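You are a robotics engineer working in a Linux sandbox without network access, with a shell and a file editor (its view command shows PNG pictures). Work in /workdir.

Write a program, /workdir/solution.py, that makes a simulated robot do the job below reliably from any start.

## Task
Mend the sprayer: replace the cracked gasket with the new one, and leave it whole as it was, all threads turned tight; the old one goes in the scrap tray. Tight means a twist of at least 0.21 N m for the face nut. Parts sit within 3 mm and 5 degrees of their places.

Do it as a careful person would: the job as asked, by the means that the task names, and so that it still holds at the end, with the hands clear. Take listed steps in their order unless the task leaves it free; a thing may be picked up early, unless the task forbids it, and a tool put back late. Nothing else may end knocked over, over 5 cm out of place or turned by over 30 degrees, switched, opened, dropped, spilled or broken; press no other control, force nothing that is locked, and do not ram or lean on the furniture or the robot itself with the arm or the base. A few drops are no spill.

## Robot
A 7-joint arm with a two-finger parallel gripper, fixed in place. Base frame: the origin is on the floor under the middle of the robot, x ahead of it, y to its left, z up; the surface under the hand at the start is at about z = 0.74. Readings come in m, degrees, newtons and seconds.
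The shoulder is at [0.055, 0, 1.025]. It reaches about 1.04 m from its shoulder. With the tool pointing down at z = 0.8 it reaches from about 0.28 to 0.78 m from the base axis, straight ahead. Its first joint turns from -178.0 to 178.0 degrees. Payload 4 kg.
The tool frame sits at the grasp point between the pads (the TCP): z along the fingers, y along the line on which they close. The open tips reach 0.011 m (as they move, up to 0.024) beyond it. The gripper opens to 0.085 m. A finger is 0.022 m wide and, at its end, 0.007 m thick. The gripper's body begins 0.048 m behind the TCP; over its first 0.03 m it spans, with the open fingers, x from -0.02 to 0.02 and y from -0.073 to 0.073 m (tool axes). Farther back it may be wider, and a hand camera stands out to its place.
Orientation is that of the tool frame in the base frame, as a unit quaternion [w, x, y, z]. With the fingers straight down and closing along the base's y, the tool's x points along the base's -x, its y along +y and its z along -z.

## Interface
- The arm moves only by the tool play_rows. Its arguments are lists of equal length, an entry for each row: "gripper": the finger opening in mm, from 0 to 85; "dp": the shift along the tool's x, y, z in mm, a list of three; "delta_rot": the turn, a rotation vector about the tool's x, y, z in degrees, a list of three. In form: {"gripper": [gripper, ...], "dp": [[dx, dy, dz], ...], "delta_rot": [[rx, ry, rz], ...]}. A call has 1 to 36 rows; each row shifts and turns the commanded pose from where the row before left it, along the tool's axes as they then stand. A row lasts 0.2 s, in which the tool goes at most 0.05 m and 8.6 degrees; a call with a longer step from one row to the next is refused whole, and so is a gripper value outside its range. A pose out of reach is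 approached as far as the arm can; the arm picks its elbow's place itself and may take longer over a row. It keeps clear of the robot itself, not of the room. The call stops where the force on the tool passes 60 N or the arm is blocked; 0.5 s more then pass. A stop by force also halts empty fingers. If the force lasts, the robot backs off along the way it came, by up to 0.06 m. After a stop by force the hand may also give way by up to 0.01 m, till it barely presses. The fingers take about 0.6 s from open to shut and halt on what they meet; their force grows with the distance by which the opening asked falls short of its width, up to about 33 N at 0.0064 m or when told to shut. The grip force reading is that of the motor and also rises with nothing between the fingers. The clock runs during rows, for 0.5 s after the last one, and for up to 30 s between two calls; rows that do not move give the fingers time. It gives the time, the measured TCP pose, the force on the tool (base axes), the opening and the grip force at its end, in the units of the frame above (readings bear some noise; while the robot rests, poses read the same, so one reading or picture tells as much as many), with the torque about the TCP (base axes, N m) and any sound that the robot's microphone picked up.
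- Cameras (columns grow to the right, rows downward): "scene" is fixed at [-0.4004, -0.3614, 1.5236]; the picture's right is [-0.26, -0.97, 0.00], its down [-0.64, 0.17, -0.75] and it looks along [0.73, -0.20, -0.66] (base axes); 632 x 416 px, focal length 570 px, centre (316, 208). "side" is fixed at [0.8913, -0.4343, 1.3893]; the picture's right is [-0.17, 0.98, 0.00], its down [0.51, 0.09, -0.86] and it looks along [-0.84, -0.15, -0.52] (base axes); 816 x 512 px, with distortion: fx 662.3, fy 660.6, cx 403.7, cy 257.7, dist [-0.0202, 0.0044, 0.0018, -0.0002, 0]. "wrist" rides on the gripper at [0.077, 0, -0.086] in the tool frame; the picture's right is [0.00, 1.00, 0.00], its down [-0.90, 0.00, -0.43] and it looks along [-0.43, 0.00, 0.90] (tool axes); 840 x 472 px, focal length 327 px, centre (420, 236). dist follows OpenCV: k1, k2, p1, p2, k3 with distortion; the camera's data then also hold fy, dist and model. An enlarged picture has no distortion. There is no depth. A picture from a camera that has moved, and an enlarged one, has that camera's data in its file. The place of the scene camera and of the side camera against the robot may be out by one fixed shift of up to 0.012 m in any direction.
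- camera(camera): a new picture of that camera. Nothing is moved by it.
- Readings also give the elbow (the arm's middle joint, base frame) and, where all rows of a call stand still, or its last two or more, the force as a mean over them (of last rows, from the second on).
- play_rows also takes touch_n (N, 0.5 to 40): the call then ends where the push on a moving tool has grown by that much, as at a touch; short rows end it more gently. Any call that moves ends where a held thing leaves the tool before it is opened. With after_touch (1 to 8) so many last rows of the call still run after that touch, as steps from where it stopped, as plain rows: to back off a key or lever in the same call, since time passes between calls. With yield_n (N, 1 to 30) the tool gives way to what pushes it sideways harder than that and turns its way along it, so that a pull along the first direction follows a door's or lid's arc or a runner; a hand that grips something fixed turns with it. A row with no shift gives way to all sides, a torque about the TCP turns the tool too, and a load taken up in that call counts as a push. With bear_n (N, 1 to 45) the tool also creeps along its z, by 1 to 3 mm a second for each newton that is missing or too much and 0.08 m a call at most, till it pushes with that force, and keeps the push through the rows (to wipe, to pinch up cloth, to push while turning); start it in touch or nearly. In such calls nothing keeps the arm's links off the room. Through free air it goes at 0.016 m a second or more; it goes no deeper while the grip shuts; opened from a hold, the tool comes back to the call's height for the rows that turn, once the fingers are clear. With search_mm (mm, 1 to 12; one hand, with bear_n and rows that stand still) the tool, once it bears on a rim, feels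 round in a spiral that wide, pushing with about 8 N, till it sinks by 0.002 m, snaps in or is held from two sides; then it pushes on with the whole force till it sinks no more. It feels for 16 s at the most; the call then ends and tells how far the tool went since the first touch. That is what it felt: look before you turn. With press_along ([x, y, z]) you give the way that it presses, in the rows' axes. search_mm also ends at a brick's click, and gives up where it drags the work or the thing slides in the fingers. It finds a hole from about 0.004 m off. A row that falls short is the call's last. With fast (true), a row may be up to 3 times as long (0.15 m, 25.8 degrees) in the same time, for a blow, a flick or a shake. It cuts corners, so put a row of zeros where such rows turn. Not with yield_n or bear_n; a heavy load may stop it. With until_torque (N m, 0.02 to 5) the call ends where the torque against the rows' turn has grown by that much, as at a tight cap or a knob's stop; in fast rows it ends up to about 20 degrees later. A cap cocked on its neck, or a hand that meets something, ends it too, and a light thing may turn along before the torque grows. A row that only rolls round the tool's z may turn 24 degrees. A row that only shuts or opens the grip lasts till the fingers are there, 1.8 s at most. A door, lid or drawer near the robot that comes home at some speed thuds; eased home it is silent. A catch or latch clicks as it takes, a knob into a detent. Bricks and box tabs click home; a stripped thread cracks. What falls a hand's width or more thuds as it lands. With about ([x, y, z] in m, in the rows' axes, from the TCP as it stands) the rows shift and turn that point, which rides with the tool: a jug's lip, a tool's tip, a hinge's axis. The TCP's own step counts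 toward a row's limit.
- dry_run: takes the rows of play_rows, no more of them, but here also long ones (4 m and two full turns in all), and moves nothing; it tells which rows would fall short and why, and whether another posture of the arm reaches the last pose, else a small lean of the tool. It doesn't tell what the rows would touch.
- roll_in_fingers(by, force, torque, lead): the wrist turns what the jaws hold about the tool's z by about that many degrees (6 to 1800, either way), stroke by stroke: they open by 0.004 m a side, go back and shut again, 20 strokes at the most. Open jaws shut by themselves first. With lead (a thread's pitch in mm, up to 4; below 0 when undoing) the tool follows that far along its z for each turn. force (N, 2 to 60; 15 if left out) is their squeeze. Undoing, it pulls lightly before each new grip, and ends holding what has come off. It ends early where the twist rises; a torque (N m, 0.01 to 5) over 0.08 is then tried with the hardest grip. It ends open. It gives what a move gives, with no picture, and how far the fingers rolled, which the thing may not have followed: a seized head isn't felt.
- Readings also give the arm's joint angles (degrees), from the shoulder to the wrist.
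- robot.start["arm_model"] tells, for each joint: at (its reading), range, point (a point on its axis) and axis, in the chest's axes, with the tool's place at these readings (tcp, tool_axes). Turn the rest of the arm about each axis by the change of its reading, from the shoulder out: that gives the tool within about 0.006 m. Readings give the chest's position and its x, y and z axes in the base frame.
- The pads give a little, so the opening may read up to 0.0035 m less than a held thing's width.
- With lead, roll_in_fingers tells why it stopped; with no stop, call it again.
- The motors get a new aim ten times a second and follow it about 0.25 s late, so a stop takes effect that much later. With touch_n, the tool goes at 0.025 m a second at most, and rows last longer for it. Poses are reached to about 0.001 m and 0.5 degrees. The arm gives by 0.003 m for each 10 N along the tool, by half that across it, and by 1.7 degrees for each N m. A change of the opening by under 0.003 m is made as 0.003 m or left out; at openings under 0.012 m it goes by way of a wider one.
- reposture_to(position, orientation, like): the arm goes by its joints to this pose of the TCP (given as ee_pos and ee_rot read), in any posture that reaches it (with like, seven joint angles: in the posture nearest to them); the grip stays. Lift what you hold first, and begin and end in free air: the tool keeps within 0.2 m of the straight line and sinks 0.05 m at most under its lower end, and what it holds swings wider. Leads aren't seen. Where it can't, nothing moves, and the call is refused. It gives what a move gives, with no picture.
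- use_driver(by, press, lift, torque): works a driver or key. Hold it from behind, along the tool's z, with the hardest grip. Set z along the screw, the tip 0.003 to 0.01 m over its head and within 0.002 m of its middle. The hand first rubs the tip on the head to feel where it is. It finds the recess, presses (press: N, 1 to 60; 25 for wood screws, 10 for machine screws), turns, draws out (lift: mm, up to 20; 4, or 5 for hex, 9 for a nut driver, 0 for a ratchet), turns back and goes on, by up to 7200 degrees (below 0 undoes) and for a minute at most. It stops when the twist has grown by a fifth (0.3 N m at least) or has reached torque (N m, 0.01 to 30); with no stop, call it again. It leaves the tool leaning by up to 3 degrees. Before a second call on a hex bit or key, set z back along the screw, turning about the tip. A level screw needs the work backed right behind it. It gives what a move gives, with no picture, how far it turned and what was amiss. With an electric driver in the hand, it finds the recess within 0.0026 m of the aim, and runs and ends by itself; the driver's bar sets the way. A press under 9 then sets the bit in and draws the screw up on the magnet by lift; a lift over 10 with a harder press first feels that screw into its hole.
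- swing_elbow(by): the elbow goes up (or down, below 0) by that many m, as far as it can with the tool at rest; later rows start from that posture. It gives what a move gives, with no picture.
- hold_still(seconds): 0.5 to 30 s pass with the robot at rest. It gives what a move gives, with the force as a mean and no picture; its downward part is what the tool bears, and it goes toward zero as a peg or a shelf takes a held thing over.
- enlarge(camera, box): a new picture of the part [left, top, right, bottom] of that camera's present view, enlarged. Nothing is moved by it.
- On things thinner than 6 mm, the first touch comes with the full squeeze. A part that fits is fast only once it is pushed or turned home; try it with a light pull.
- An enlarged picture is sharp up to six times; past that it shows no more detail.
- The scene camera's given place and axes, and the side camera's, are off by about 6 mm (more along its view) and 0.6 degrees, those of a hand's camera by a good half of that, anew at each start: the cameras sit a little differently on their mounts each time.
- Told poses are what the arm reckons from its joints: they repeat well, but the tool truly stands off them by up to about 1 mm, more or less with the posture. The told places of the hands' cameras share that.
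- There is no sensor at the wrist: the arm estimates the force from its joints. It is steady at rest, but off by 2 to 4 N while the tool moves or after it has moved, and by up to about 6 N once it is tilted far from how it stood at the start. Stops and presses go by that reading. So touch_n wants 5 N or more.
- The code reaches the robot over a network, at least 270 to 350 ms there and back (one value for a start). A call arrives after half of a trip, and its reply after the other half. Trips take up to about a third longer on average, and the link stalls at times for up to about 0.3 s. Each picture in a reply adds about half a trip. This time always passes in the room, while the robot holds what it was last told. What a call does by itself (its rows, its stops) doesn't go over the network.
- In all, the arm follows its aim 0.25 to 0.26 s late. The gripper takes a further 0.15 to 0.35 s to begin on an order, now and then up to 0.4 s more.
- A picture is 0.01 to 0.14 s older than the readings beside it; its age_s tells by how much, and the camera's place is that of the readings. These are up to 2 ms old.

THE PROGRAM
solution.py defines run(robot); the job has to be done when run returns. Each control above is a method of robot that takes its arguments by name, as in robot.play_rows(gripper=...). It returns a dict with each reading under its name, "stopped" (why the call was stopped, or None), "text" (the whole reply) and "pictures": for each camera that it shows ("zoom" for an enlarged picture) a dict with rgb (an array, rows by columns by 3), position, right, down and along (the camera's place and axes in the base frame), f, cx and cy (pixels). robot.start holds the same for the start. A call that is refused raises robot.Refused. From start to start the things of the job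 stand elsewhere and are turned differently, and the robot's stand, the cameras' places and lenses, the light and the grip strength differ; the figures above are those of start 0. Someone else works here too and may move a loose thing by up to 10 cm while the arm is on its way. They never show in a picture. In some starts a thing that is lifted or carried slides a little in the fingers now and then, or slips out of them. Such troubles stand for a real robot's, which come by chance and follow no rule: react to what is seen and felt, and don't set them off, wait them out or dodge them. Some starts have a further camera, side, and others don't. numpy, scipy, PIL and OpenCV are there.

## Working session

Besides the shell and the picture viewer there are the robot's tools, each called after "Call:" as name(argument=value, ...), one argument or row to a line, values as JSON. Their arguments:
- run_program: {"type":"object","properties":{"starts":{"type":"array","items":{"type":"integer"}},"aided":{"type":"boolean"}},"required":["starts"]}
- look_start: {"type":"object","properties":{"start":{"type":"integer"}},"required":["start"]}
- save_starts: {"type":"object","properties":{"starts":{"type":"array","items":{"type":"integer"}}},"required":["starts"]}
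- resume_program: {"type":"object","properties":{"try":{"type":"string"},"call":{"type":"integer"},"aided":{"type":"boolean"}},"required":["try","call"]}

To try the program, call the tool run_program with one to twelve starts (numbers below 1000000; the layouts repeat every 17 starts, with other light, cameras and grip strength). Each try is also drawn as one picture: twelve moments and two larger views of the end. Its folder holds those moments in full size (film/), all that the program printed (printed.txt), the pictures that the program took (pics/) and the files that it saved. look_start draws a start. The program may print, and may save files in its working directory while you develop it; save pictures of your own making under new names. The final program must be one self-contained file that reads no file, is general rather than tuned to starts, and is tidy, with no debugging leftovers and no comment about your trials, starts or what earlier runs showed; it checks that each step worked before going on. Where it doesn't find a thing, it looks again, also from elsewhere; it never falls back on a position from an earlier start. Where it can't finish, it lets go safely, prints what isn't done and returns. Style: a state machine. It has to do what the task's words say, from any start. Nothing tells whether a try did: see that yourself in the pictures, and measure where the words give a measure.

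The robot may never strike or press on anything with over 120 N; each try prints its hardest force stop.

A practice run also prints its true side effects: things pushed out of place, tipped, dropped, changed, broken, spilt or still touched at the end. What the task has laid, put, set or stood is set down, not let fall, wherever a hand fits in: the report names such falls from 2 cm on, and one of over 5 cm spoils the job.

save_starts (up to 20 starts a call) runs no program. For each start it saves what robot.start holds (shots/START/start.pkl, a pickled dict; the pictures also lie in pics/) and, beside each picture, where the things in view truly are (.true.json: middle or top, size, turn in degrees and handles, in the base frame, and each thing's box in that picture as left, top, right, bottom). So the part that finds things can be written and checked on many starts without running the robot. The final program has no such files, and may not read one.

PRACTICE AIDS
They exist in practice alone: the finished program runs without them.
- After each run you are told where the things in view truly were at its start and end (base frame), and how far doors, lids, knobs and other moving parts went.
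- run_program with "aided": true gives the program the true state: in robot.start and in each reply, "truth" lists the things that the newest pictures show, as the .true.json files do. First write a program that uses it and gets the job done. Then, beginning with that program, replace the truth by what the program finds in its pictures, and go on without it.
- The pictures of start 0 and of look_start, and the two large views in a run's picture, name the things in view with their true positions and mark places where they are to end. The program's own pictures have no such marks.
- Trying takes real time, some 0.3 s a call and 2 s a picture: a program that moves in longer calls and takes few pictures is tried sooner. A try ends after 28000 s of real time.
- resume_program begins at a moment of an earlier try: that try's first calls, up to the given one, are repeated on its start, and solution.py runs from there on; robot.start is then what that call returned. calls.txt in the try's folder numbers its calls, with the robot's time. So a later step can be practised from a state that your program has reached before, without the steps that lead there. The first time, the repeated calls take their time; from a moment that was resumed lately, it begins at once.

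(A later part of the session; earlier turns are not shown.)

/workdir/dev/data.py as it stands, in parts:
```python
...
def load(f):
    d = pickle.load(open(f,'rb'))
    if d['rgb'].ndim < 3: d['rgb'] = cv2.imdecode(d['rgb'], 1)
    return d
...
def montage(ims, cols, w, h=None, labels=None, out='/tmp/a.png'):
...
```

```bash
cd /workdir && ls -la . dev runs && cat dev/p1_model.py
```

```text
.:
total 40
drwxr-xr-x  7 agent agent  4096 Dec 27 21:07 .
drwxr-xr-x 22 root  root   4096 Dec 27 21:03 ..
drwxr-xr-x  2 agent agent  4096 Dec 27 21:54 dev
drwxr-xr-x  2 agent agent  4096 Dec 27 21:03 pics
drwxr-xr-x 15 agent agent  4096 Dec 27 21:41 runs
drwxr-xr-x 19 agent agent  4096 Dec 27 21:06 shots
-rw-r--r--  1 agent agent 12049 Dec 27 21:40 solution.py
drwxr-xr-x  3 agent agent  4096 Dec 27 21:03 start0

dev:
total 96
drwxr-xr-x 2 agent agent  4096 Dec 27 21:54 .
drwxr-xr-x 7 agent agent  4096 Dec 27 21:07 ..
-rw-r--r-- 1 agent agent  3273 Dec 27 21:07 base.py
-rw-r--r-- 1 agent agent  3013 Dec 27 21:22 base2.py
-rw-r--r-- 1 agent agent  2924 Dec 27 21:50 cal_test.py
-rw-r--r-- 1 agent agent  2173 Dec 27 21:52 colstat.py
-rw-r--r-- 1 agent agent  1017 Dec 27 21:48 data.py
-rw-r--r-- 1 agent agent   789 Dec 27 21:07 e1.py
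-rw-r--r-- 1 agent agent   464 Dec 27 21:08 e2.py
-rw-r--r-- 1 agent agent  1410 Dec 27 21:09 e3.py
-rw-r--r-- 1 agent agent  1648 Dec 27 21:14 e4.py
-rw-r--r-- 1 agent agent  1273 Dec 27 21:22 e5.py
-rw-r--r-- 1 agent agent   620 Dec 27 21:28 e6.py
-rw-r--r-- 1 agent agent  1202 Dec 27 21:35 e7.py
-rw-r--r-- 1 agent agent  5763 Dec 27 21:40 e8.py
-rw-r--r-- 1 agent agent   709 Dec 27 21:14 mont.py
-rw-r--r-- 1 agent agent  7161 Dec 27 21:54 p1_model.py
-rw-r--r-- 1 agent agent 10508 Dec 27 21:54 p2_vision.py
-rw-r--r-- 1 agent agent   806 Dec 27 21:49 vis0.py
-rw-r--r-- 1 agent agent  2146 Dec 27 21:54 vt.py

runs:
total 60
drwxr-xr-x 15 agent agent 4096 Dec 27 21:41 .
drwxr-xr-x  7 agent agent 4096 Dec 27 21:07 ..
drwxr-xr-x  4 agent agent 4096 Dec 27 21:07 002_start0
drwxr-xr-x  4 agent agent 4096 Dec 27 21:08 003_start10
drwxr-xr-x  4 agent agent 4096 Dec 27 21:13 004_start0
drwxr-xr-x  4 agent agent 4096 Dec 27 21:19 005_start0
drwxr-xr-x  4 agent agent 4096 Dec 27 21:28 006_start0
drwxr-xr-x  4 agent agent 4096 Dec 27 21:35 007_start0
drwxr-xr-x  4 agent agent 4096 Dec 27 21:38 008_start0
drwxr-xr-x  4 agent agent 4096 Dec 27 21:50 009_start1
drwxr-xr-x  4 agent agent 4096 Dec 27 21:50 009_start11
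drwxr-xr-x  4 agent agent 4096 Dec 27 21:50 009_start13
drwxr-xr-x  4 agent agent 4096 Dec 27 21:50 009_start2
drwxr-xr-x  4 agent agent 4096 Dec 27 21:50 009_start3
drwxr-xr-x  4 agent agent 4096 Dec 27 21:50 009_start5
"""Mend the sprayer: replace its cracked gasket and screw it together again.

The sprayer is a head with an upright stem that carries, from below, a gasket, a flow disc, a spray
face and a nut. A state machine takes the stack off, puts the cracked gasket into the scrap tray,
builds the stack again on the new gasket and tightens the nut. Everything is located with the wrist
camera, which is calibrated on the sprayer first. Lengths are in metres, angles in degrees.
"""
from collections import Counter
from enum import Enum, auto
from itertools import product
from typing import NamedTuple

import cv2
import numpy as np
from scipy.optimize import least_squares
from scipy.spatial.transform import Rotation

# ---------------------------------------------------------------------------------------------
# The things of the job
# ---------------------------------------------------------------------------------------------


class Colour(NamedTuple):
    """Logarithms of red/green, blue/green and brightness, all relative to the bench's wood."""
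    tint: tuple
    spread: tuple
    light: tuple = (-9.0, 9.0)


WOOD = Colour((0.0, 0.0), (0.12, 0.16), (-1.2, 0.6))
BRASS = Colour((0.04, -0.52), (0.22, 0.28))
BLUE = Colour((-0.55, 0.82), (0.32, 0.38))
RED = Colour((0.83, 0.07), (0.32, 0.32))
GREEN = Colour((-0.60, 0.0), (0.27, 0.24))
YELLOW = Colour((0.12, -1.08), (0.25, 0.48))
STEEL = Colour((-0.15, 0.26), (0.19, 0.17), (-0.65, 9.0))
GREY = Colour((-0.13, 0.22), (0.15, 0.15), (-1.6, -0.15))


class Part(NamedTuple):
    """A flat ring that goes on the stem."""
    name: str
    radius: float
    thick: float
    seat: float      # height of its underside above the head
    circles: tuple   # radii of the further edges on its top, the hole first
    band: tuple      # radii between which the top has the part's colour
    colour: Colour


OLD = Part("cracked gasket", 0.026, 0.008, 0.0, (0.0105,), (0.013, 0.024), GREY)
NEW = Part("new gasket", 0.026, 0.008, 0.0, (0.0105,), (0.013, 0.024), RED)
DISC = Part("flow disc", 0.0235, 0.009, 0.008, (0.0046,), (0.007, 0.0215), STEEL)
FACE = Part("spray face", 0.029, 0.014, 0.017, (0.0046, 0.0245), (0.0257, 0.028), BLUE)
NUT = Part("face nut", 0.015, 0.015, 0.031, (0.00425,), (0.006, 0.0135), BRASS)
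WORN = (OLD, DISC, FACE, NUT)
MENDED = (NEW, DISC, FACE, NUT)

BENCH_ABOUT = 0.74          # the bench's height until it has been felt
HEAD_HEIGHT = 0.100         # head above the bench
HEAD_RADIUS = 0.029
STEM_HEIGHT = 0.043         # stem's tip above the head
THREAD_LENGTH = 0.0075      # how far the nut travels on its thread
PITCH = 0.00125
TIGHT = 0.21                # N m
TRAY_SIZE = np.array([0.140, 0.110])
TRAY_FLOOR, TRAY_RIM = 0.004, 0.024
PEG_PLATE, PEG_SEAT, PEG_HEIGHT = 0.090, 0.016, 0.026

# ---------------------------------------------------------------------------------------------
# Geometry
# ---------------------------------------------------------------------------------------------

UP = np.array([0.0, 0.0, 1.0])
SHOULDER = np.array([0.055, 0.0, 1.025])
WRIST_BEHIND = 0.3095       # from the TCP back to the wrist joint
WRIST_REACH = 0.727         # from the shoulder to the wrist joint, the elbow still bent
CAMERA_AT = np.array([0.077, 0.0, -0.086])
CAMERA_AXES = np.array([[0.0, -0.9022, -0.4314], [1.0, 0.0, 0.0], [0.0, -0.4314, 0.9022]])


class Pose(NamedTuple):
    """A part's middle and the axis out of its upper side."""
    centre: np.ndarray
    axis: np.ndarray

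    @property
    def tilt(self):
        return angle_between(self.axis, UP)


def unit(vector):
    return vector / np.maximum(np.linalg.norm(vector, axis=-1, keepdims=True), 1e-12)


def wrap(angle):
    return (angle + 180.0) % 360.0 - 180.0


def angle_between(a, b):
    return np.degrees(np.arccos(np.clip(a @ b, -1.0, 1.0)))


def apart(a, b):
    """Distance on the ground plan."""
    return np.linalg.norm(np.asarray(a)[..., :2] - np.asarray(b)[..., :2], axis=-1)


def at_height(point, z):
    return np.array([point[0], point[1], z])


def level(angle):
    """The level unit vector of this heading."""
    return np.array([np.cos(np.radians(angle)), np.sin(np.radians(angle)), 0.0])


def heading(point):
    return np.degrees(np.arctan2(point[1] - SHOULDER[1], point[0] - SHOULDER[0]))


def turned(axis, angle):
    return Rotation.from_rotvec(np.asarray(axis) * np.radians(angle)).as_matrix()


def swung(a, b):
    """The shortest rotation from direction a to direction b."""
    return turned(unit(np.cross(a, b)), angle_between(a, b))


def rotation_vector(matrix):
    return Rotation.from_matrix(matrix).as_rotvec(degrees=True)


def pointing_down(yaw):
    """Tool axes with the fingers straight down and the camera towards this heading."""
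    return np.column_stack([level(yaw), np.cross(-UP, level(yaw)), -UP])


def reachable(position, axes):
    return np.linalg.norm(position - WRIST_BEHIND * axes[:, 2] - SHOULDER) <= WRIST_REACH


def leaning_out(position, axes, angle):
    """The axes with the fingers swung away from the robot."""
    return turned(level(heading(position) - 90.0), angle) @ axes


def within_reach(position, axes):
    """The axes, leaning out no more than it takes to reach this position."""
    leans = (leaning_out(position, axes, angle) for angle in range(60))
    return next((lean for lean in leans if reachable(position, lean)), axes)


def finger_reach(gap):
    """How far the tips stand beyond the TCP: the fingers swing on parallel links."""
    return np.sqrt(0.0575 ** 2 - (gap / 2 - 0.0055) ** 2) - 0.0333


def lattice(xs, ys, zs):
    return np.array(list(product(xs, ys, zs)), float)


def steps(half, step):
    """Values from -half to half, with zero among them."""
    count = int(round(half / step))
    return np.arange(-count, count + 1) * step


def finger_points(gap, tip):
    """Outline of the finger on the tool's +y side, with its links."""
    return np.vstack([
        lattice((-0.011, 0.0, 0.011), (gap / 2, gap / 2 + 0.008), (tip,)),
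        lattice((-0.012, 0.012), (gap / 2, gap / 2 + 0.014), (tip - 0.014,)),
        lattice((-0.017, 0.017), (gap / 2, gap / 2 + 0.026), (tip - 0.04,)),
        lattice((-0.02, 0.02), (0.0, 0.035, 0.073), (-0.048,))])


def hand_points(gap, tip):
    """Outline of the whole hand in the tool frame."""
    finger = finger_points(gap, tip)
    ring = np.array([level(angle) for angle in range(0, 360, 30)])
    return np.vstack([
        finger, finger * [1, -1, 1], 0.043 * ring - 0.08 * UP, 0.052 * ring - 0.15 * UP,
        0.055 * ring - 0.25 * UP, CAMERA_AT + lattice((-0.016, 0.016), (-0.02, 0.02), (0.012, -0.015)),
        lattice((0.085,), (-0.045, 0.0, 0.045), (-0.15,))])


def rim(centre, axis, radius, count):
    """Points round a circle and their outward directions; centre and axis may be arrays of many."""
    axis = np.asarray(axis)
    first = unit(np.cross(axis, [0.6, 0.8, 0.001]))[..., None, :]
    second = np.cross(axis[..., None, :], first)
    angle = np.linspace(0, 2 * np.pi, count, endpoint=False)[:, None]
    outward = np.cos(angle) * first + np.sin(angle) * second
    return np.asarray(centre)[..., None, :] + radius * outward, outward
```

```bash
cd /workdir && cat dev/p2_vision.py && cat dev/vt.py && cat dev/data.py
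```

```text
# ---------------------------------------------------------------------------------------------
# Seeing
# ---------------------------------------------------------------------------------------------


def tints(rgb):
    red, green, blue = np.moveaxis(np.log(cv2.blur(rgb.astype(np.float32), (3, 3)) + 8), -1, 0)
    return np.dstack([red - green, blue - green, (red + green + blue) / 3])


def wood_tint(rgb):
    """The colour of the bench in this picture; it stands for the light and the camera's cast."""
    tint = tints(rgb).reshape(-1, 3)
    woody = np.all((tint > [0.02, -0.75, 4.4]) & (tint < [0.42, -0.15, 9.0]), axis=1)
    return np.median(tint[woody], axis=0) if woody.any() else np.array([0.2, -0.35, 5.1])


class Camera:
    """A pinhole camera; mount is its error (shift, rotation vector) in its own axes."""

    def __init__(self, origin, axes, focal, middle, mount=np.zeros(6)):
        axes = Rotation.from_matrix(axes).as_matrix()
        self.origin = origin + axes @ mount[:3]
        self.axes = axes @ Rotation.from_rotvec(mount[3:]).as_matrix()
        self.focal, self.middle = focal, np.asarray(middle, float)

    def local(self, points):
        return (points - self.origin) @ self.axes

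    def project(self, points):
        """Column and row as array indices; points behind the camera land far outside."""
        local = self.local(points)
        return self.middle - 0.5 + self.focal * local[..., :2] / np.maximum(local[..., 2:], 1e-4)

    def on_plane(self, pixel, z):
        ray = self.axes @ np.append((np.asarray(pixel) + 0.5 - self.middle) / self.focal, 1.0)
        return self.origin + ray * (z - self.origin[2]) / min(ray[2], -1e-6)

    def scale(self, point):
        """Pixels per metre at this point."""
        return self.focal / max(self.local(point)[2], 0.02)


class View(Camera):
    """A picture with its camera."""

    def __init__(self, picture, wood, mount=np.zeros(6)):
        axes = np.column_stack([picture["right"], picture["down"], picture["along"]])
        super().__init__(np.array(picture["position"]), axes, picture["f"],
                         (picture["cx"], picture["cy"]), mount)
        self.tint = tints(picture["rgb"]) - wood
        self.tone = np.log(picture["rgb"].astype(np.float32) + 40)
        self.open = np.ones(self.tint.shape[:2], np.uint8)

    def hide(self, points, margin):
        """Leave out what lies behind the hull of these points."""
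        hull = cv2.convexHull(np.clip(self.project(points), -2e4, 2e4).astype(np.int32))
        cv2.fillConvexPoly(self.open, hull, 0)
        cv2.polylines(self.open, [hull], True, 0, max(1, int(2 * margin * self.scale(points[0]))))

    def pick(self, image, pixels):
        """The image's values at these pixels, zero outside."""
        column, row = np.moveaxis(np.rint(np.clip(pixels, -9, 9999)).astype(np.int32), -1, 0)
        height, width = image.shape[:2]
        values = image[np.clip(row, 0, height - 1), np.clip(column, 0, width - 1)]
        values[(column < 0) | (column >= width) | (row < 0) | (row >= height)] = 0
        return values

    def shows(self, points):
        return self.pick(self.open, self.project(points)) > 0

    def likeness(self, colour):
        """From 0 to 1 for each pixel: how much it has this colour."""
        off = (((self.tint[..., :2] - colour.tint) / colour.spread) ** 2).sum(-1)
        lit = (self.tint[..., 2] > colour.light[0]) & (self.tint[..., 2] < colour.light[1])
        return (np.exp(-0.5 * off ** 2) * lit * self.open).astype(np.float32)


class Fit(NamedTuple):
    pose: Pose
    edges: float    # share of the part's visible edges that the picture has
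    colour: float   # share of its top that has its colour

    @property
    def good(self):
        return self.edges > 0.62 and self.colour > 0.35


def part_edges(view, part, centre, axis, density):
    """Where a part's circular edges fall in the picture: pixels, normals, and which can be seen."""
    half = axis * part.thick / 2
    circles = [(half, part.radius, 4), (-half, part.radius, 4), (half, part.circles[0], 2)]
    circles += [(half, radius, 3) for radius in part.circles[1:]]
    pixels, normals, seen = [], [], []
    for index, (shift, radius, weight) in enumerate(circles):
        points, outward = rim(centre + shift, axis, radius, weight * density)
        pixel = view.project(points)
        along = unit(np.roll(pixel, -1, -2) - np.roll(pixel, 1, -2))
        facing = (unit(view.origin - points) * outward).sum(-1) > 0.1
        pixels.append(pixel)
        normals.append(along[..., ::-1] * [1, -1])
        seen.append((view.pick(view.open, pixel) > 0) & (facing | (index != 1)))
    return np.concatenate(pixels, -2), np.concatenate(normals, -2), np.concatenate(seen, -1)


def colour_share(view, likeness, part, centre, axis, count):
    top = centre + axis * part.thick / 2
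    pixels = view.project(np.concatenate([rim(top, axis, r, count)[0] for r in part.band], -2))
    return view.pick(likeness, pixels).sum(-1) / np.maximum(view.pick(view.open, pixels).sum(-1), count)


def rate_poses(view, likeness, part, centres, axes):
    """For many poses at once: how well edges and colour agree with the picture, to a millimetre."""
    blur = max(0.7, 0.0006 * view.scale(centres.mean(0)))
    down, across = np.gradient(cv2.GaussianBlur(view.tone, (0, 0), blur) * blur, axis=(0, 1))
    tensor = np.dstack([(across * across).sum(-1), (across * down).sum(-1), (down * down).sum(-1)])
    ratings = []
    for first in range(0, len(centres), 2000):
        centre, axis = centres[first:first + 2000], axes[first:first + 2000]
        pixels, normals, seen = part_edges(view, part, centre, axis, 7)
        x, y = np.moveaxis(normals, -1, 0)
        power = (view.pick(tensor, pixels) * np.stack([x * x, 2 * x * y, y * y], -1)).sum(-1)
        strength = np.sqrt(np.maximum(power, 0))
        edges = (seen * strength / (strength + 0.06)).sum(-1) / np.maximum(seen.sum(-1), 30)
        ratings.append(edges + 0.4 * colour_share(view, likeness, part, centre, axis, 10))
    return np.concatenate(ratings)


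def nearest_edges(tone, pixels, normals, reach):
    """Along each normal, how far off the strongest nearby edge lies, and whether there is one."""
    along = steps(reach + 1.5, 0.5)
    line = (pixels[:, None] + normals[:, None] * along[:, None]).astype(np.float32)
    profile = cv2.remap(tone, line[..., 0], line[..., 1], cv2.INTER_LINEAR, None, cv2.BORDER_REPLICATE)
    slope = np.linalg.norm(profile[:, 2:] - profile[:, :-2], axis=2)
    before, here, after, along = slope[:, :-2], slope[:, 1:-1], slope[:, 2:], along[2:-2]
    peaks = here * ((here >= before) & (here >= after))
    best = np.argmax(np.sqrt(peaks) * np.exp(-0.5 * (along / reach) ** 2), axis=1)
    index = np.arange(len(best)), best
    bend = np.minimum(before[index] - 2 * here[index] + after[index], -1e-6)
    return along[best] + np.clip(0.25 * (before[index] - after[index]) / bend, -0.5, 0.5), peaks[index] > 0.03


def refine_pose(view, likeness, part, pose, tilt_play):
    """Pull a pose onto the picture's edges; tilt_play is how far its axis is expected to be out."""
    tone = cv2.GaussianBlur(view.tone, (0, 0), 0.8)
    scale = view.scale(pose.centre)
    sideways = rim(np.zeros(3), pose.axis, 1.0, 4)[1][:2]

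    def posed(x):
        return Pose(pose.centre + x[:3] / 1000, unit(pose.axis + np.radians(x[3:]) @ sideways))

    def misfit(x, found, normals, used):
        off = ((part_edges(view, part, *posed(x), 20)[0] - found) * normals).sum(-1)[used]
        return np.concatenate([off / max(0.7, 0.00015 * scale), np.repeat(x[3:], 9) / tilt_play / 3])

    x = np.zeros(5)
    for reach in (0.0012, 0.0007, 0.0004):
        pixels, normals, seen = part_edges(view, part, *posed(x), 20)
        off, there = nearest_edges(tone, pixels, normals, max(1.5, reach * scale))
        x = least_squares(misfit, x, loss="cauchy", max_nfev=12,
                          args=(pixels + normals * off[:, None], normals, seen & there)).x
    pixels, normals, seen = part_edges(view, part, *posed(x), 20)
    near = max(1.0, 0.0003 * scale)
    off, there = nearest_edges(tone, pixels, normals, 1.5 * near)
    edges = (seen & there & (np.abs(off) < near)).sum() / max(seen.sum(), 100)
    return Fit(posed(x), edges, colour_share(view, likeness, part, *posed(x), 24))


def fit_part(view, part, centres, axes=(UP,), tilt_play=3.0):
    """The part's pose, starting from the best of these centres and axes; None if it is not there."""
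    centres, axes = np.repeat(centres, len(axes), axis=0), np.tile(axes, (len(centres), 1))
    likeness = view.likeness(part.colour)
    ratings = rate_poses(view, likeness, part, centres, axes)
    fits = []
    for _ in range(3):
        best = np.argmax(ratings)
        fits.append(refine_pose(view, likeness, part, Pose(centres[best], axes[best]), tilt_play))
        if fits[-1].good and fits[-1].edges > 0.85:
            break
        ratings[(np.linalg.norm(centres - centres[best], axis=1) < 0.003) & (axes @ axes[best] > 0.99)] = -1
    good = [fit for fit in fits if fit.good]
    return max(good, key=lambda fit: fit.edges).pose if good else None


def around(view, point, sideways, depth, depth_step=0.004):
    """Centres near a point: a level grid, repeated along the line of sight."""
    sight = (view.origin - point) / (view.origin - point)[2]
    grid = lattice(steps(sideways, 0.001), steps(sideways, 0.001), steps(depth, depth_step))
    return point + grid * [1, 1, 0] + grid[:, 2:] * sight


def solve_mount(pictures, sightings, height):
    """The wrist camera's mounting error, and the true place of a point seen from several sides.

    sightings holds the point in the camera's frame for each picture; its height was felt.
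    """
    def misfit(x):
        mount, point = x[:6], np.append(x[6:], height)
        rows = [mount[:3] / 0.004, mount[3:] / np.radians(0.4)]
        for (origin, axes), seen in zip(pictures, sightings):
            off = Camera(origin, axes, 1.0, (0, 0), mount).local(point) - seen
            deep = off @ unit(seen)
            rows += [(off - deep * unit(seen)) / 0.00015, [deep / 0.0006]]
        return np.concatenate(rows)

    start = np.mean([origin + axes @ seen for (origin, axes), seen in zip(pictures, sightings)], axis=0)
    solved = least_squares(misfit, np.r_[np.zeros(6), start[:2]], x_scale=1e-3, loss="soft_l1")
    return solved.x[:6], np.append(solved.x[6:], height), np.sqrt(np.mean(solved.fun[6:] ** 2))


exec(open('p1_model.py').read()); exec(open('p2_vision.py').read())
from data import *
import time, sys
PARTS=dict(nut=NUT,face=FACE,disc=DISC,old=OLD,new=NEW)
def mkview(d, wood, mount):
    v=View(d,wood,mount); f=finger_points(d['gap'],finger_reach(d['gap']))
    for s in (1,-1): v.hide(d['p']+(f*[1,s,1])@d['R'].T,0.001)
    return v
if __name__=='__main__':
  for s in [1,2,3,5,11,13]:
    R=f'../runs/009_start{s}/'; wood=wood_tint(load(glob.glob(R+'*survey.pkl')[0])['rgb'])
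    pics=[];seen=[]
    for f in sorted(glob.glob(R+'*_cal*.pkl')):
        d=load(f); v=View(d,wood); c=np.array(tr(d,'face nut')['centre'])
        p=fit_part(v,NUT,around(v,c,0.009,0.008),tilt_play=0.2)
        if p is None: print('nofit',f); continue
        pics.append((v.origin,v.axes)); seen.append(v.local(p.centre))
    mount,pt,rms=solve_mount(pics,seen,0.8785)
    print(s,'mount',(mount[:3]*1e3).round(1),np.degrees(mount[3:]).round(2),'err',((pt-c)*1e3).round(2),'rms',rms.round(2))
    out=[]
    for f in sorted(glob.glob(R+'*.pkl')):
        n=f.split('/')[-1][3:-4]; k=n.split('_')[0]
        if k not in PARTS or 'far' in n: continue
        d=load(f); v=mkview(d,wood,mount); part=PARTS[k]; t=tr(d,part.name); c=np.array(t['centre']); t0=time.time()
        fits=[]; orig=refine_pose
        def refine_pose(*a,_o=orig): r=_o(*a); fits.append(r); return r
        if 'held' in n or 'seat' in n:
            cs=d['p']+lattice(steps(0.008,0.001),(0,),0.017+steps(0.009,0.0015))@d['R'].T
            p=fit_part(v,part,cs,[turned(d['R'][:,1],a)@-d['R'][:,2] for a in steps(25,5)],tilt_play=5)
        else: p=fit_part(v,part,around(v,c+[0.004,-0.003,0.001],0.01,0.004))
        refine_pose=orig; b=max(fits,key=lambda f:f.edges)
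        e=((b.pose.centre-c)*1e3).round(1); loc=((b.pose.centre-d['p'])@d['R']*1e3).round(1)
        out.append(f"{n}{'' if p else ' FAIL'} e{b.edges:.2f} c{b.colour:.2f} t{b.pose.tilt:.1f} {e.tolist()}"+(f" y{loc[1]}" if 'held' in n else ''))
    if s in (2,13) or len(sys.argv)>1: print('; '.join(out))
    else: print([o for o in out if 'FAIL' in o], min(o.split(' e')[1][:4] for o in out))
  print(time.time()-t0)
import pickle, cv2, glob, numpy as np
def load(f):
    d = pickle.load(open(f,'rb'))
    if d['rgb'].ndim < 3: d['rgb'] = cv2.imdecode(d['rgb'], 1)
    return d
def tr(d, name):
    for t in d.get('truth') or []:
        if t['name']==name: return t
def montage(ims, cols, w, h=None, labels=None, out='/tmp/a.png'):
    h = h or int(w*0.5625); cs=[]
    for i,im in enumerate(ims):
        if im.dtype!=np.uint8: im=np.clip(im,0,255).astype(np.uint8)
        if im.ndim==2: im=np.dstack([im]*3)
        s=min(w/im.shape[1],h/im.shape[0]); r=cv2.resize(im,None,fx=s,fy=s,interpolation=cv2.INTER_AREA if s<1 else cv2.INTER_LINEAR)
        c=np.zeros((h,w,3),np.uint8); c[:min(h,r.shape[0]),:min(w,r.shape[1])]=r[:h,:w]
        if labels: cv2.putText(c,labels[i],(4,14),0,0.45,(0,0,0),3); cv2.putText(c,labels[i],(4,14),0,0.45,(255,255,255),1)
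        cs.append(c)
    while len(cs)%cols: cs.append(np.zeros_like(cs[0]))
    cv2.imwrite(out,np.vstack([np.hstack(cs[i:i+cols]) for i in range(0,len(cs),cols)])[...,::-1])
```

```bash
cd /workdir && cat dev/base.py dev/base2.py dev/e8.py
```

```text
import numpy as np, cv2, pickle
from scipy.spatial.transform import Rotation as Rot

def quat_R(q):
    return Rot.from_quat([q[1], q[2], q[3], q[0]]).as_matrix()
def R_quat(R):
    q = Rot.from_matrix(R).as_quat(); return [float(q[3]), float(q[0]), float(q[1]), float(q[2])]
def down_R(yaw):
    """tool z down, tool x at heading yaw (deg)"""
    a = np.radians(yaw); x = np.array([np.cos(a), np.sin(a), 0]); z = np.array([0, 0, -1.])
    return np.column_stack([x, np.cross(z, x), z])
def project(pic, P):
    d = np.atleast_2d(P) - pic['position']
    z = d @ pic['along']
    return np.column_stack([pic['cx'] + pic['f'] * (d @ pic['right']) / z, pic['cy'] + pic.get('fy', pic['f']) * (d @ pic['down']) / z])
class Arm:
    def __init__(s, robot):
        s.r = robot; s.last = robot.start; s.grip = 85; s.n = 0
        s.p = np.array(s.last['ee_pos']); s.R = quat_R(s.last['ee_rot'])
    def upd(s, res, tag=''):
        s.last = res
        if 'ee_pos' in res:
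            s.p = np.array(res['ee_pos']); s.R = quat_R(res['ee_rot'])
        print(tag, res.get('clock'), res.get('ee_pos'), 'yaw %.1f' % np.degrees(np.arctan2(s.R[1,0], s.R[0,0])), 'F', res.get('ft_force'), 'M', res.get('moment'), 'gap', res.get('finger_gap'), res.get('finger_force'), 'stop', res.get('stopped'), list(res.get('pictures', {})))
        return res
    def move(s, p, R=None, grip=None, step=0.04, rstep=8, hold=0, tag='move', **kw):
        if grip is not None: s.grip = grip
        R = s.R if R is None else R
        p = np.array(p, float)
        while True:
            rv = Rot.from_matrix(s.R.T @ R).as_rotvec()
            n = int(max(1, np.ceil(np.linalg.norm(p - s.p) / step), np.ceil(np.degrees(np.linalg.norm(rv)) / rstep)))
            m = min(n, 36 - hold)
            dps, Rc = [], s.R
            for i in range(m):
                dps.append((Rc.T @ (p - s.p) / n * 1000).tolist()); Rc = Rc @ Rot.from_rotvec(rv / n).as_matrix()
            res = s.r.play_rows(gripper=[s.grip] * (m + hold), dp=dps + [[0, 0, 0]] * hold, delta_rot=[np.degrees(rv / n).tolist()] * m + [[0, 0, 0]] * hold, **kw)
            s.upd(res, tag)
            if m == n or res['stopped']: return res
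    def jaws(s, g, n=4):
        s.grip = g
        return s.upd(s.r.play_rows(gripper=[g] * n, dp=[[0, 0, 0]] * n, delta_rot=[[0, 0, 0]] * n), 'jaws')
    def save(s, name, pic):
        cv2.imwrite(name + '.png', pic['rgb'][..., ::-1])
        d = dict(pic); d['p'] = s.p; d['R'] = s.R
        pickle.dump(d, open(name + '.pkl', 'wb'))
    def shot(s, name, cam='wrist'):
        pic = s.r.camera(camera=cam)['pictures'][cam]; s.save(name, pic); return pic
    def zoom(s, name, pic, P, half, cam='wrist'):
        u = project(pic, P)[0]; z = (np.array(P) - pic['position']) @ pic['along']; h = half * pic['f'] / z
        H, W = pic['rgb'].shape[:2]
        box = [int(max(0, u[0] - h)), int(max(0, u[1] - h)), int(min(W, u[0] + h)), int(min(H, u[1] + h))]
        res = s.r.enlarge(camera=cam, box=box); z = res['pictures']['zoom']; s.save(name, z)
        print(name, box, z['rgb'].shape, {k: v for k, v in z.items() if k != 'rgb'}); return z
def truth(res, name):
    t = res['truth']
    if isinstance(t, dict): t = t.get('things', t)
    for x in t:
        if x['name'] == name: return x
def tip(g):
    return 0.011 + np.sqrt(0.0575**2 - (0.037 - (0.085 - g) / 2)**2) - 0.044
class Arm2(Arm):
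    def upd(s, res, tag='', sync=True):
        p0, R0 = s.p, s.R
        s.last = res
        s.mp = np.array(res['ee_pos']); s.mR = quat_R(res['ee_rot'])
        print(tag, res.get('clock'), res.get('ee_pos'), 'yaw %.1f tilt %.1f' % (np.degrees(np.arctan2(s.mR[1,0], s.mR[0,0])), np.degrees(np.arccos(min(1,-s.mR[2,2])))), 'F', res.get('ft_force'), 'M', res.get('moment'), 'gap', res.get('finger_gap'), res.get('finger_force'), '|', ' / '.join(l for l in res['text'].split('\n') if not l.startswith(('clock','ee_','ft_','moment','finger_','joint','elbow','chest','mean'))).replace('the force on the tool changed by as much as was asked; the commanded pose now lies on the row\'s line, as far along as the tool got','TOUCH'))
        if sync: s.p, s.R = s.mp, s.mR
        return res
    def move(s, p, R=None, grip=None, step=0.04, rstep=8, hold=0, tag='move', **kw):
        if grip is not None: s.grip = grip
        R = s.R if R is None else R
        p = np.array(p, float)
        rv = Rot.from_matrix(s.R.T @ R).as_rotvec()
        n = int(max(1, np.ceil(np.linalg.norm(p - s.p) / step), np.ceil(np.degrees(np.linalg.norm(rv)) / rstep)))
        n = min(n, 36 - hold)
        dps, Rc = [], s.R
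        for i in range(n):
            dps.append((Rc.T @ (p - s.p) / n * 1000).tolist()); Rc = Rc @ Rot.from_rotvec(rv / n).as_matrix()
        res = s.r.play_rows(gripper=[s.grip] * (n + hold), dp=dps + [[0, 0, 0]] * hold, delta_rot=[np.degrees(rv / n).tolist()] * n + [[0, 0, 0]] * hold, **kw)
        s.upd(res, tag)
        if not res['stopped'] and np.linalg.norm(s.mp - p) < 0.004:
            s.p = (s.mp + p) / 2; s.R = R @ Rot.from_rotvec(Rot.from_matrix(R.T @ s.mR).as_rotvec() / 2).as_matrix()
        return res
    def jaws(s, g, n=3):
        s.grip = g
        return s.upd(s.r.play_rows(gripper=[g] * n, dp=[[0, 0, 0]] * n, delta_rot=[[0, 0, 0]] * n), 'jaws', sync=False)
    def save(s, name, pic):
        d = dict(pic); d['p'] = getattr(s,'mp',s.p); d['R'] = getattr(s,'mR',s.R); d['gap']=s.last['finger_gap']
        cv2.imwrite(name + '.png', pic['rgb'][..., ::-1]); pickle.dump(d, open(name + '.pkl', 'wb'))
    def z(s, name, P, half=0.045):
        pic = dict(position=s.mp + s.mR @ [0.077,0,-0.086], right=s.mR @ [0,1,0], down=s.mR @ [-0.9022,0,-0.4314], along=s.mR @ [-0.4314,0,0.9022], f=326.9, cx=420, cy=236)
        u = project(pic, P)[0]; z = (np.array(P) - pic['position']) @ pic['along']; h = half * pic['f'] / z
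        box = [int(max(0, u[0] - h)), int(max(0, u[1] - h)), int(min(840, u[0] + h)), int(min(472, u[1] + h))]
        res = s.r.enlarge(camera='wrist', box=box); s.save(name, res['pictures']['zoom'])
        key = dict(nut='face nut', face='spray face', disc='flow disc', old='cracked gasket', new='new gasket').get(name.split('_')[0])
        print('   ', name, [(t.get('centre'), t['yaw'], t.get('tilt')) for t in res.get('truth', []) if t['name']==key])
SH = np.array([0.055,0,1.025])
NAMES = dict(nut='face nut', face='spray face', disc='flow disc', old='cracked gasket', new='new gasket', tray='scrap', peg='gasket peg')
DIM = dict(nut=(0.03,0.015), face=(0.058,0.014), disc=(0.047,0.009), old=(0.052,0.008), new=(0.052,0.008))
def heading(p): return np.degrees(np.arctan2(p[1]-SH[1], p[0]-SH[0]))
def pose(p, yaw=None):
    h = heading(p); yaw = h if yaw is None else yaw
    ax = np.array([np.sin(np.radians(h)), -np.cos(np.radians(h)), 0])
    for lean in range(0, 40):
        R = Rot.from_rotvec(ax*np.radians(lean)).as_matrix() @ down_R(yaw)
        if np.linalg.norm(np.array(p) - 0.3095*R[:,2] - SH) < 0.728: break
    return R
class Drop(Exception): pass
def run(robot):
    A = Arm2(robot); K = {}; cnt=[0]
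    def note(res):
        for t in res.get('truth', []):
            c = np.array(t.get('centre', t.get('top')))
            K[t['name']] = dict(t, c=c)
    def keep(name, res, cam):
        note(res); pic = dict(res['pictures'][cam]); pic['truth'] = res.get('truth'); pic['p']=A.mp; pic['R']=A.mR; pic['gap']=A.last['finger_gap']
        pic['rgb'] = cv2.imencode('.png', pic['rgb'])[1]
        cnt[0]+=1; pickle.dump(pic, open('%02d_%s.pkl'%(cnt[0],name),'wb'))
        k = NAMES.get(name.split('_')[0])
        if k in K: print('   ', name, K[k]['c'], K[k]['yaw'], K[k].get('tilt'), 'intool', np.round(A.mR.T@(K[k]['c']-A.mp)*1000,1))
    def full(name, cam='wrist'): keep(name, robot.camera(camera=cam), cam)
    def zoom(name, P, half=0.042):
        pic = dict(position=A.mp + A.mR @ [0.077,0,-0.086], right=A.mR @ [0,1,0], down=A.mR @ [-0.9022,0,-0.4314], along=A.mR @ [-0.4314,0,0.9022], f=326.9, cx=420, cy=236)
        u = project(pic, P)[0]; z = (np.array(P) - pic['position']) @ pic['along']; h = half * pic['f'] / z
        box = [int(max(0, u[0] - h)), int(max(0, u[1] - h)), int(min(840, u[0] + h)), int(min(472, u[1] + h))]
        keep(name, robot.enlarge(camera='wrist', box=box), 'zoom')
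    def go(p, yaw=None, **kw):
        res = A.move(p, pose(p, yaw), **kw)
        if res['stopped'] and 'touch_n' not in kw: 
            print('STOPPED', res['stopped']); raise Drop()
        return res
    def held(name): zoom(name, A.mp + A.mR @ [0,0,0.013])
    note(robot.start); A.mp, A.mR = A.p, A.R
    S = K['spray face']['c'][:2].copy(); h = heading(S); u = np.array([np.cos(np.radians(h)), np.sin(np.radians(h)), 0])
    j7 = robot.start['joint angles'][6]; y0 = np.degrees(np.arctan2(A.R[1,0], A.R[0,0])); h0 = heading(A.p)
    rel = (y0-h0-j7+180)%360-180+j7
    P = SH + u*0.56; P[2] = 1.12
    go((A.p+P)/2, (h0+h)/2+rel/2, step=0.045); go(P, h, step=0.045); full('survey')
    for i,(dy,z) in enumerate([(0,0.955),(-80,0.955),(-80,0.915),(0,0.915),(80,0.915),(80,0.955)]):
        go([*S,z], h+dy); zoom('cal%d'%i, [*S,0.875])
    spots=[]
    for k in range(3):
        best=None
        for dx in np.arange(-0.2,0.201,0.01):
            for dy in np.arange(-0.2,0.201,0.01):
                q = S+[dx,dy]; d=np.hypot(dx,dy); r=np.linalg.norm(q-SH[:2])
                if d<0.125 or d>0.22 or r>0.68 or r<0.45: continue
                if np.linalg.norm(q-K['new gasket']['c'][:2])<0.13 or np.linalg.norm(q-K['scrap']['c'][:2])<0.15 or any(np.linalg.norm(q-s)<0.09 for s in spots): continue
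                if best is None or d<best[0]: best=(d,q)
        spots.append(best[1])
    park=dict(zip(['nut','face','disc'],spots))
    try:
        go([*S,0.93], h, grip=46); go([*S,0.8735+tip(0.03)], h); A.jaws(0)
        for i in range(7):
            res = A.upd(robot.roll_in_fingers(by=-1080, force=30, torque=1.0, lead=-1.25), 'roll')
            if res['stopped']: break
        A.grip=0
        for name, z0 in [('nut',0.871),('face',0.857),('disc',0.848),('old',0.840)]:
            d,t = DIM[name]
            if name!='nut':
                go([*S,0.925], h, grip=d*1000+16); zoom(name+'_stem', [*S,z0+t])
                go([*S, z0+0.0015+tip(d)], h); A.jaws(0)
            else:
                A.move(A.p+[0,0,0.012], step=0.006); A.move(A.p, Rot.from_rotvec([0,0,np.radians(((h-np.degrees(np.arctan2(A.R[1,0],A.R[0,0]))-A.last['joint angles'][6]*-1+180)%360-180-A.last['joint angles'][6])/2)]).as_matrix()@A.R)
            go([*S,0.925], h, step=0.008); held(name+'_held0')
            xy = park.get(name, K['scrap']['c'][:2])
            go([*xy,0.925], step=0.025); go([*xy,0.80], step=0.025); held(name+'_held1')
            if name=='old':
                full('tray_over'); xy = K['scrap']['c'][:2]; go([*xy,0.80], step=0.025)
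            go([*xy,0.775]); go([*xy,0.75], step=0.002, touch_n=6, tag='set'); A.jaws(d*1000+14); go([*xy,0.82]); zoom(name+'_table',[*xy,0.74+t]); go([*xy,0.925])
        go([*S,0.925], h); zoom('bare',[*S,0.85])
        for name, z0 in [('new',0.840),('disc',0.848),('face',0.857),('nut',0.871)]:
            d,t = DIM[name]
            c = K[NAMES[name]]['c']; go([*c[:2],0.925], grip=d*1000+18); full(name+'_far')
            c = K[NAMES[name]]['c']; go([*c[:2],0.925]); go(c+[0,0,0.07]); zoom(name+'_near', c)
            c = K[NAMES[name]]['c']; go(c+[0,0,0.07]); go(c+[0,0,-t/2+0.0015+tip(d)]); A.jaws(0); held(name+'_held2')
            go([*c[:2],0.925], step=0.025); go([*S,0.925], h, step=0.025); held(name+'_held3')
            off = K[NAMES[name]]['c']-A.mp; xy = S-off[:2]
            go([*xy, 0.888+t/2-off[2]], h); go([*xy, z0-0.004+t/2-off[2]], h, step=0.002, touch_n=6, tag='seat'); held(name+'_seat')
            if name=='nut': break
            A.jaws(d*1000+14); go([*S,0.925], h); zoom(name+'_on',[*S,z0+t])
    except Drop:
        A.upd(robot.hold_still(seconds=2)); full('drop'); full('dropscene','scene'); full('dropside','side')
        print({k:(v['c'].tolist(), v.get('tilt')) for k,v in K.items()})
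```

View /workdir/start0/pics/000_side.png

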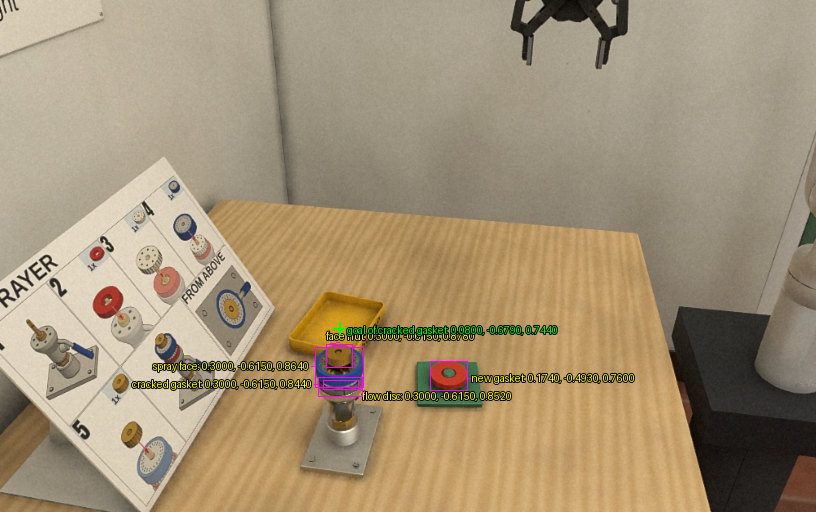

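```bash
cd /workdir/dev && ls ../runs/009_start2/ && cat > m1.py <<'E'
from data import *
fs=[f for s in (2,13,3) for f in sorted(glob.glob(f'../runs/009_start{s}/*nut_*.pkl')) if 'far' not in f][:20]
montage([load(f)['rgb'] for f in fs],4,420,labels=[f[12:] for f in fs])
E
python m1.py
```

```text
01_survey.pkl
02_cal0.pkl
03_cal1.pkl
04_cal2.pkl
05_cal3.pkl
06_cal4.pkl
07_cal5.pkl
08_nut_held0.pkl
09_nut_held1.pkl
10_nut_table.pkl
11_face_stem.pkl
12_face_held0.pkl
13_face_held1.pkl
14_face_table.pkl
15_disc_stem.pkl
16_disc_held0.pkl
17_disc_held1.pkl
18_disc_table.pkl
19_old_stem.pkl
20_old_held0.pkl
21_old_held1.pkl
22_tray_over.pkl
23_old_table.pkl
24_bare.pkl
25_new_far.pkl
26_new_near.pkl
27_new_held2.pkl
28_new_held3.pkl
29_new_seat.pkl
30_new_on.pkl
31_disc_far.pkl
32_disc_near.pkl
33_disc_held2.pkl
34_disc_held3.pkl
35_disc_seat.pkl
36_disc_on.pkl
37_face_far.pkl
38_face_near.pkl
39_face_held2.pkl
40_face_held3.pkl
41_face_seat.pkl
42_face_on.pkl
43_nut_far.pkl
44_nut_near.pkl
45_nut_held2.pkl
46_nut_held3.pkl
47_nut_seat.pkl
calls.txt
corr.pk
film
film.png
pics
printed.txt
solution.py
```

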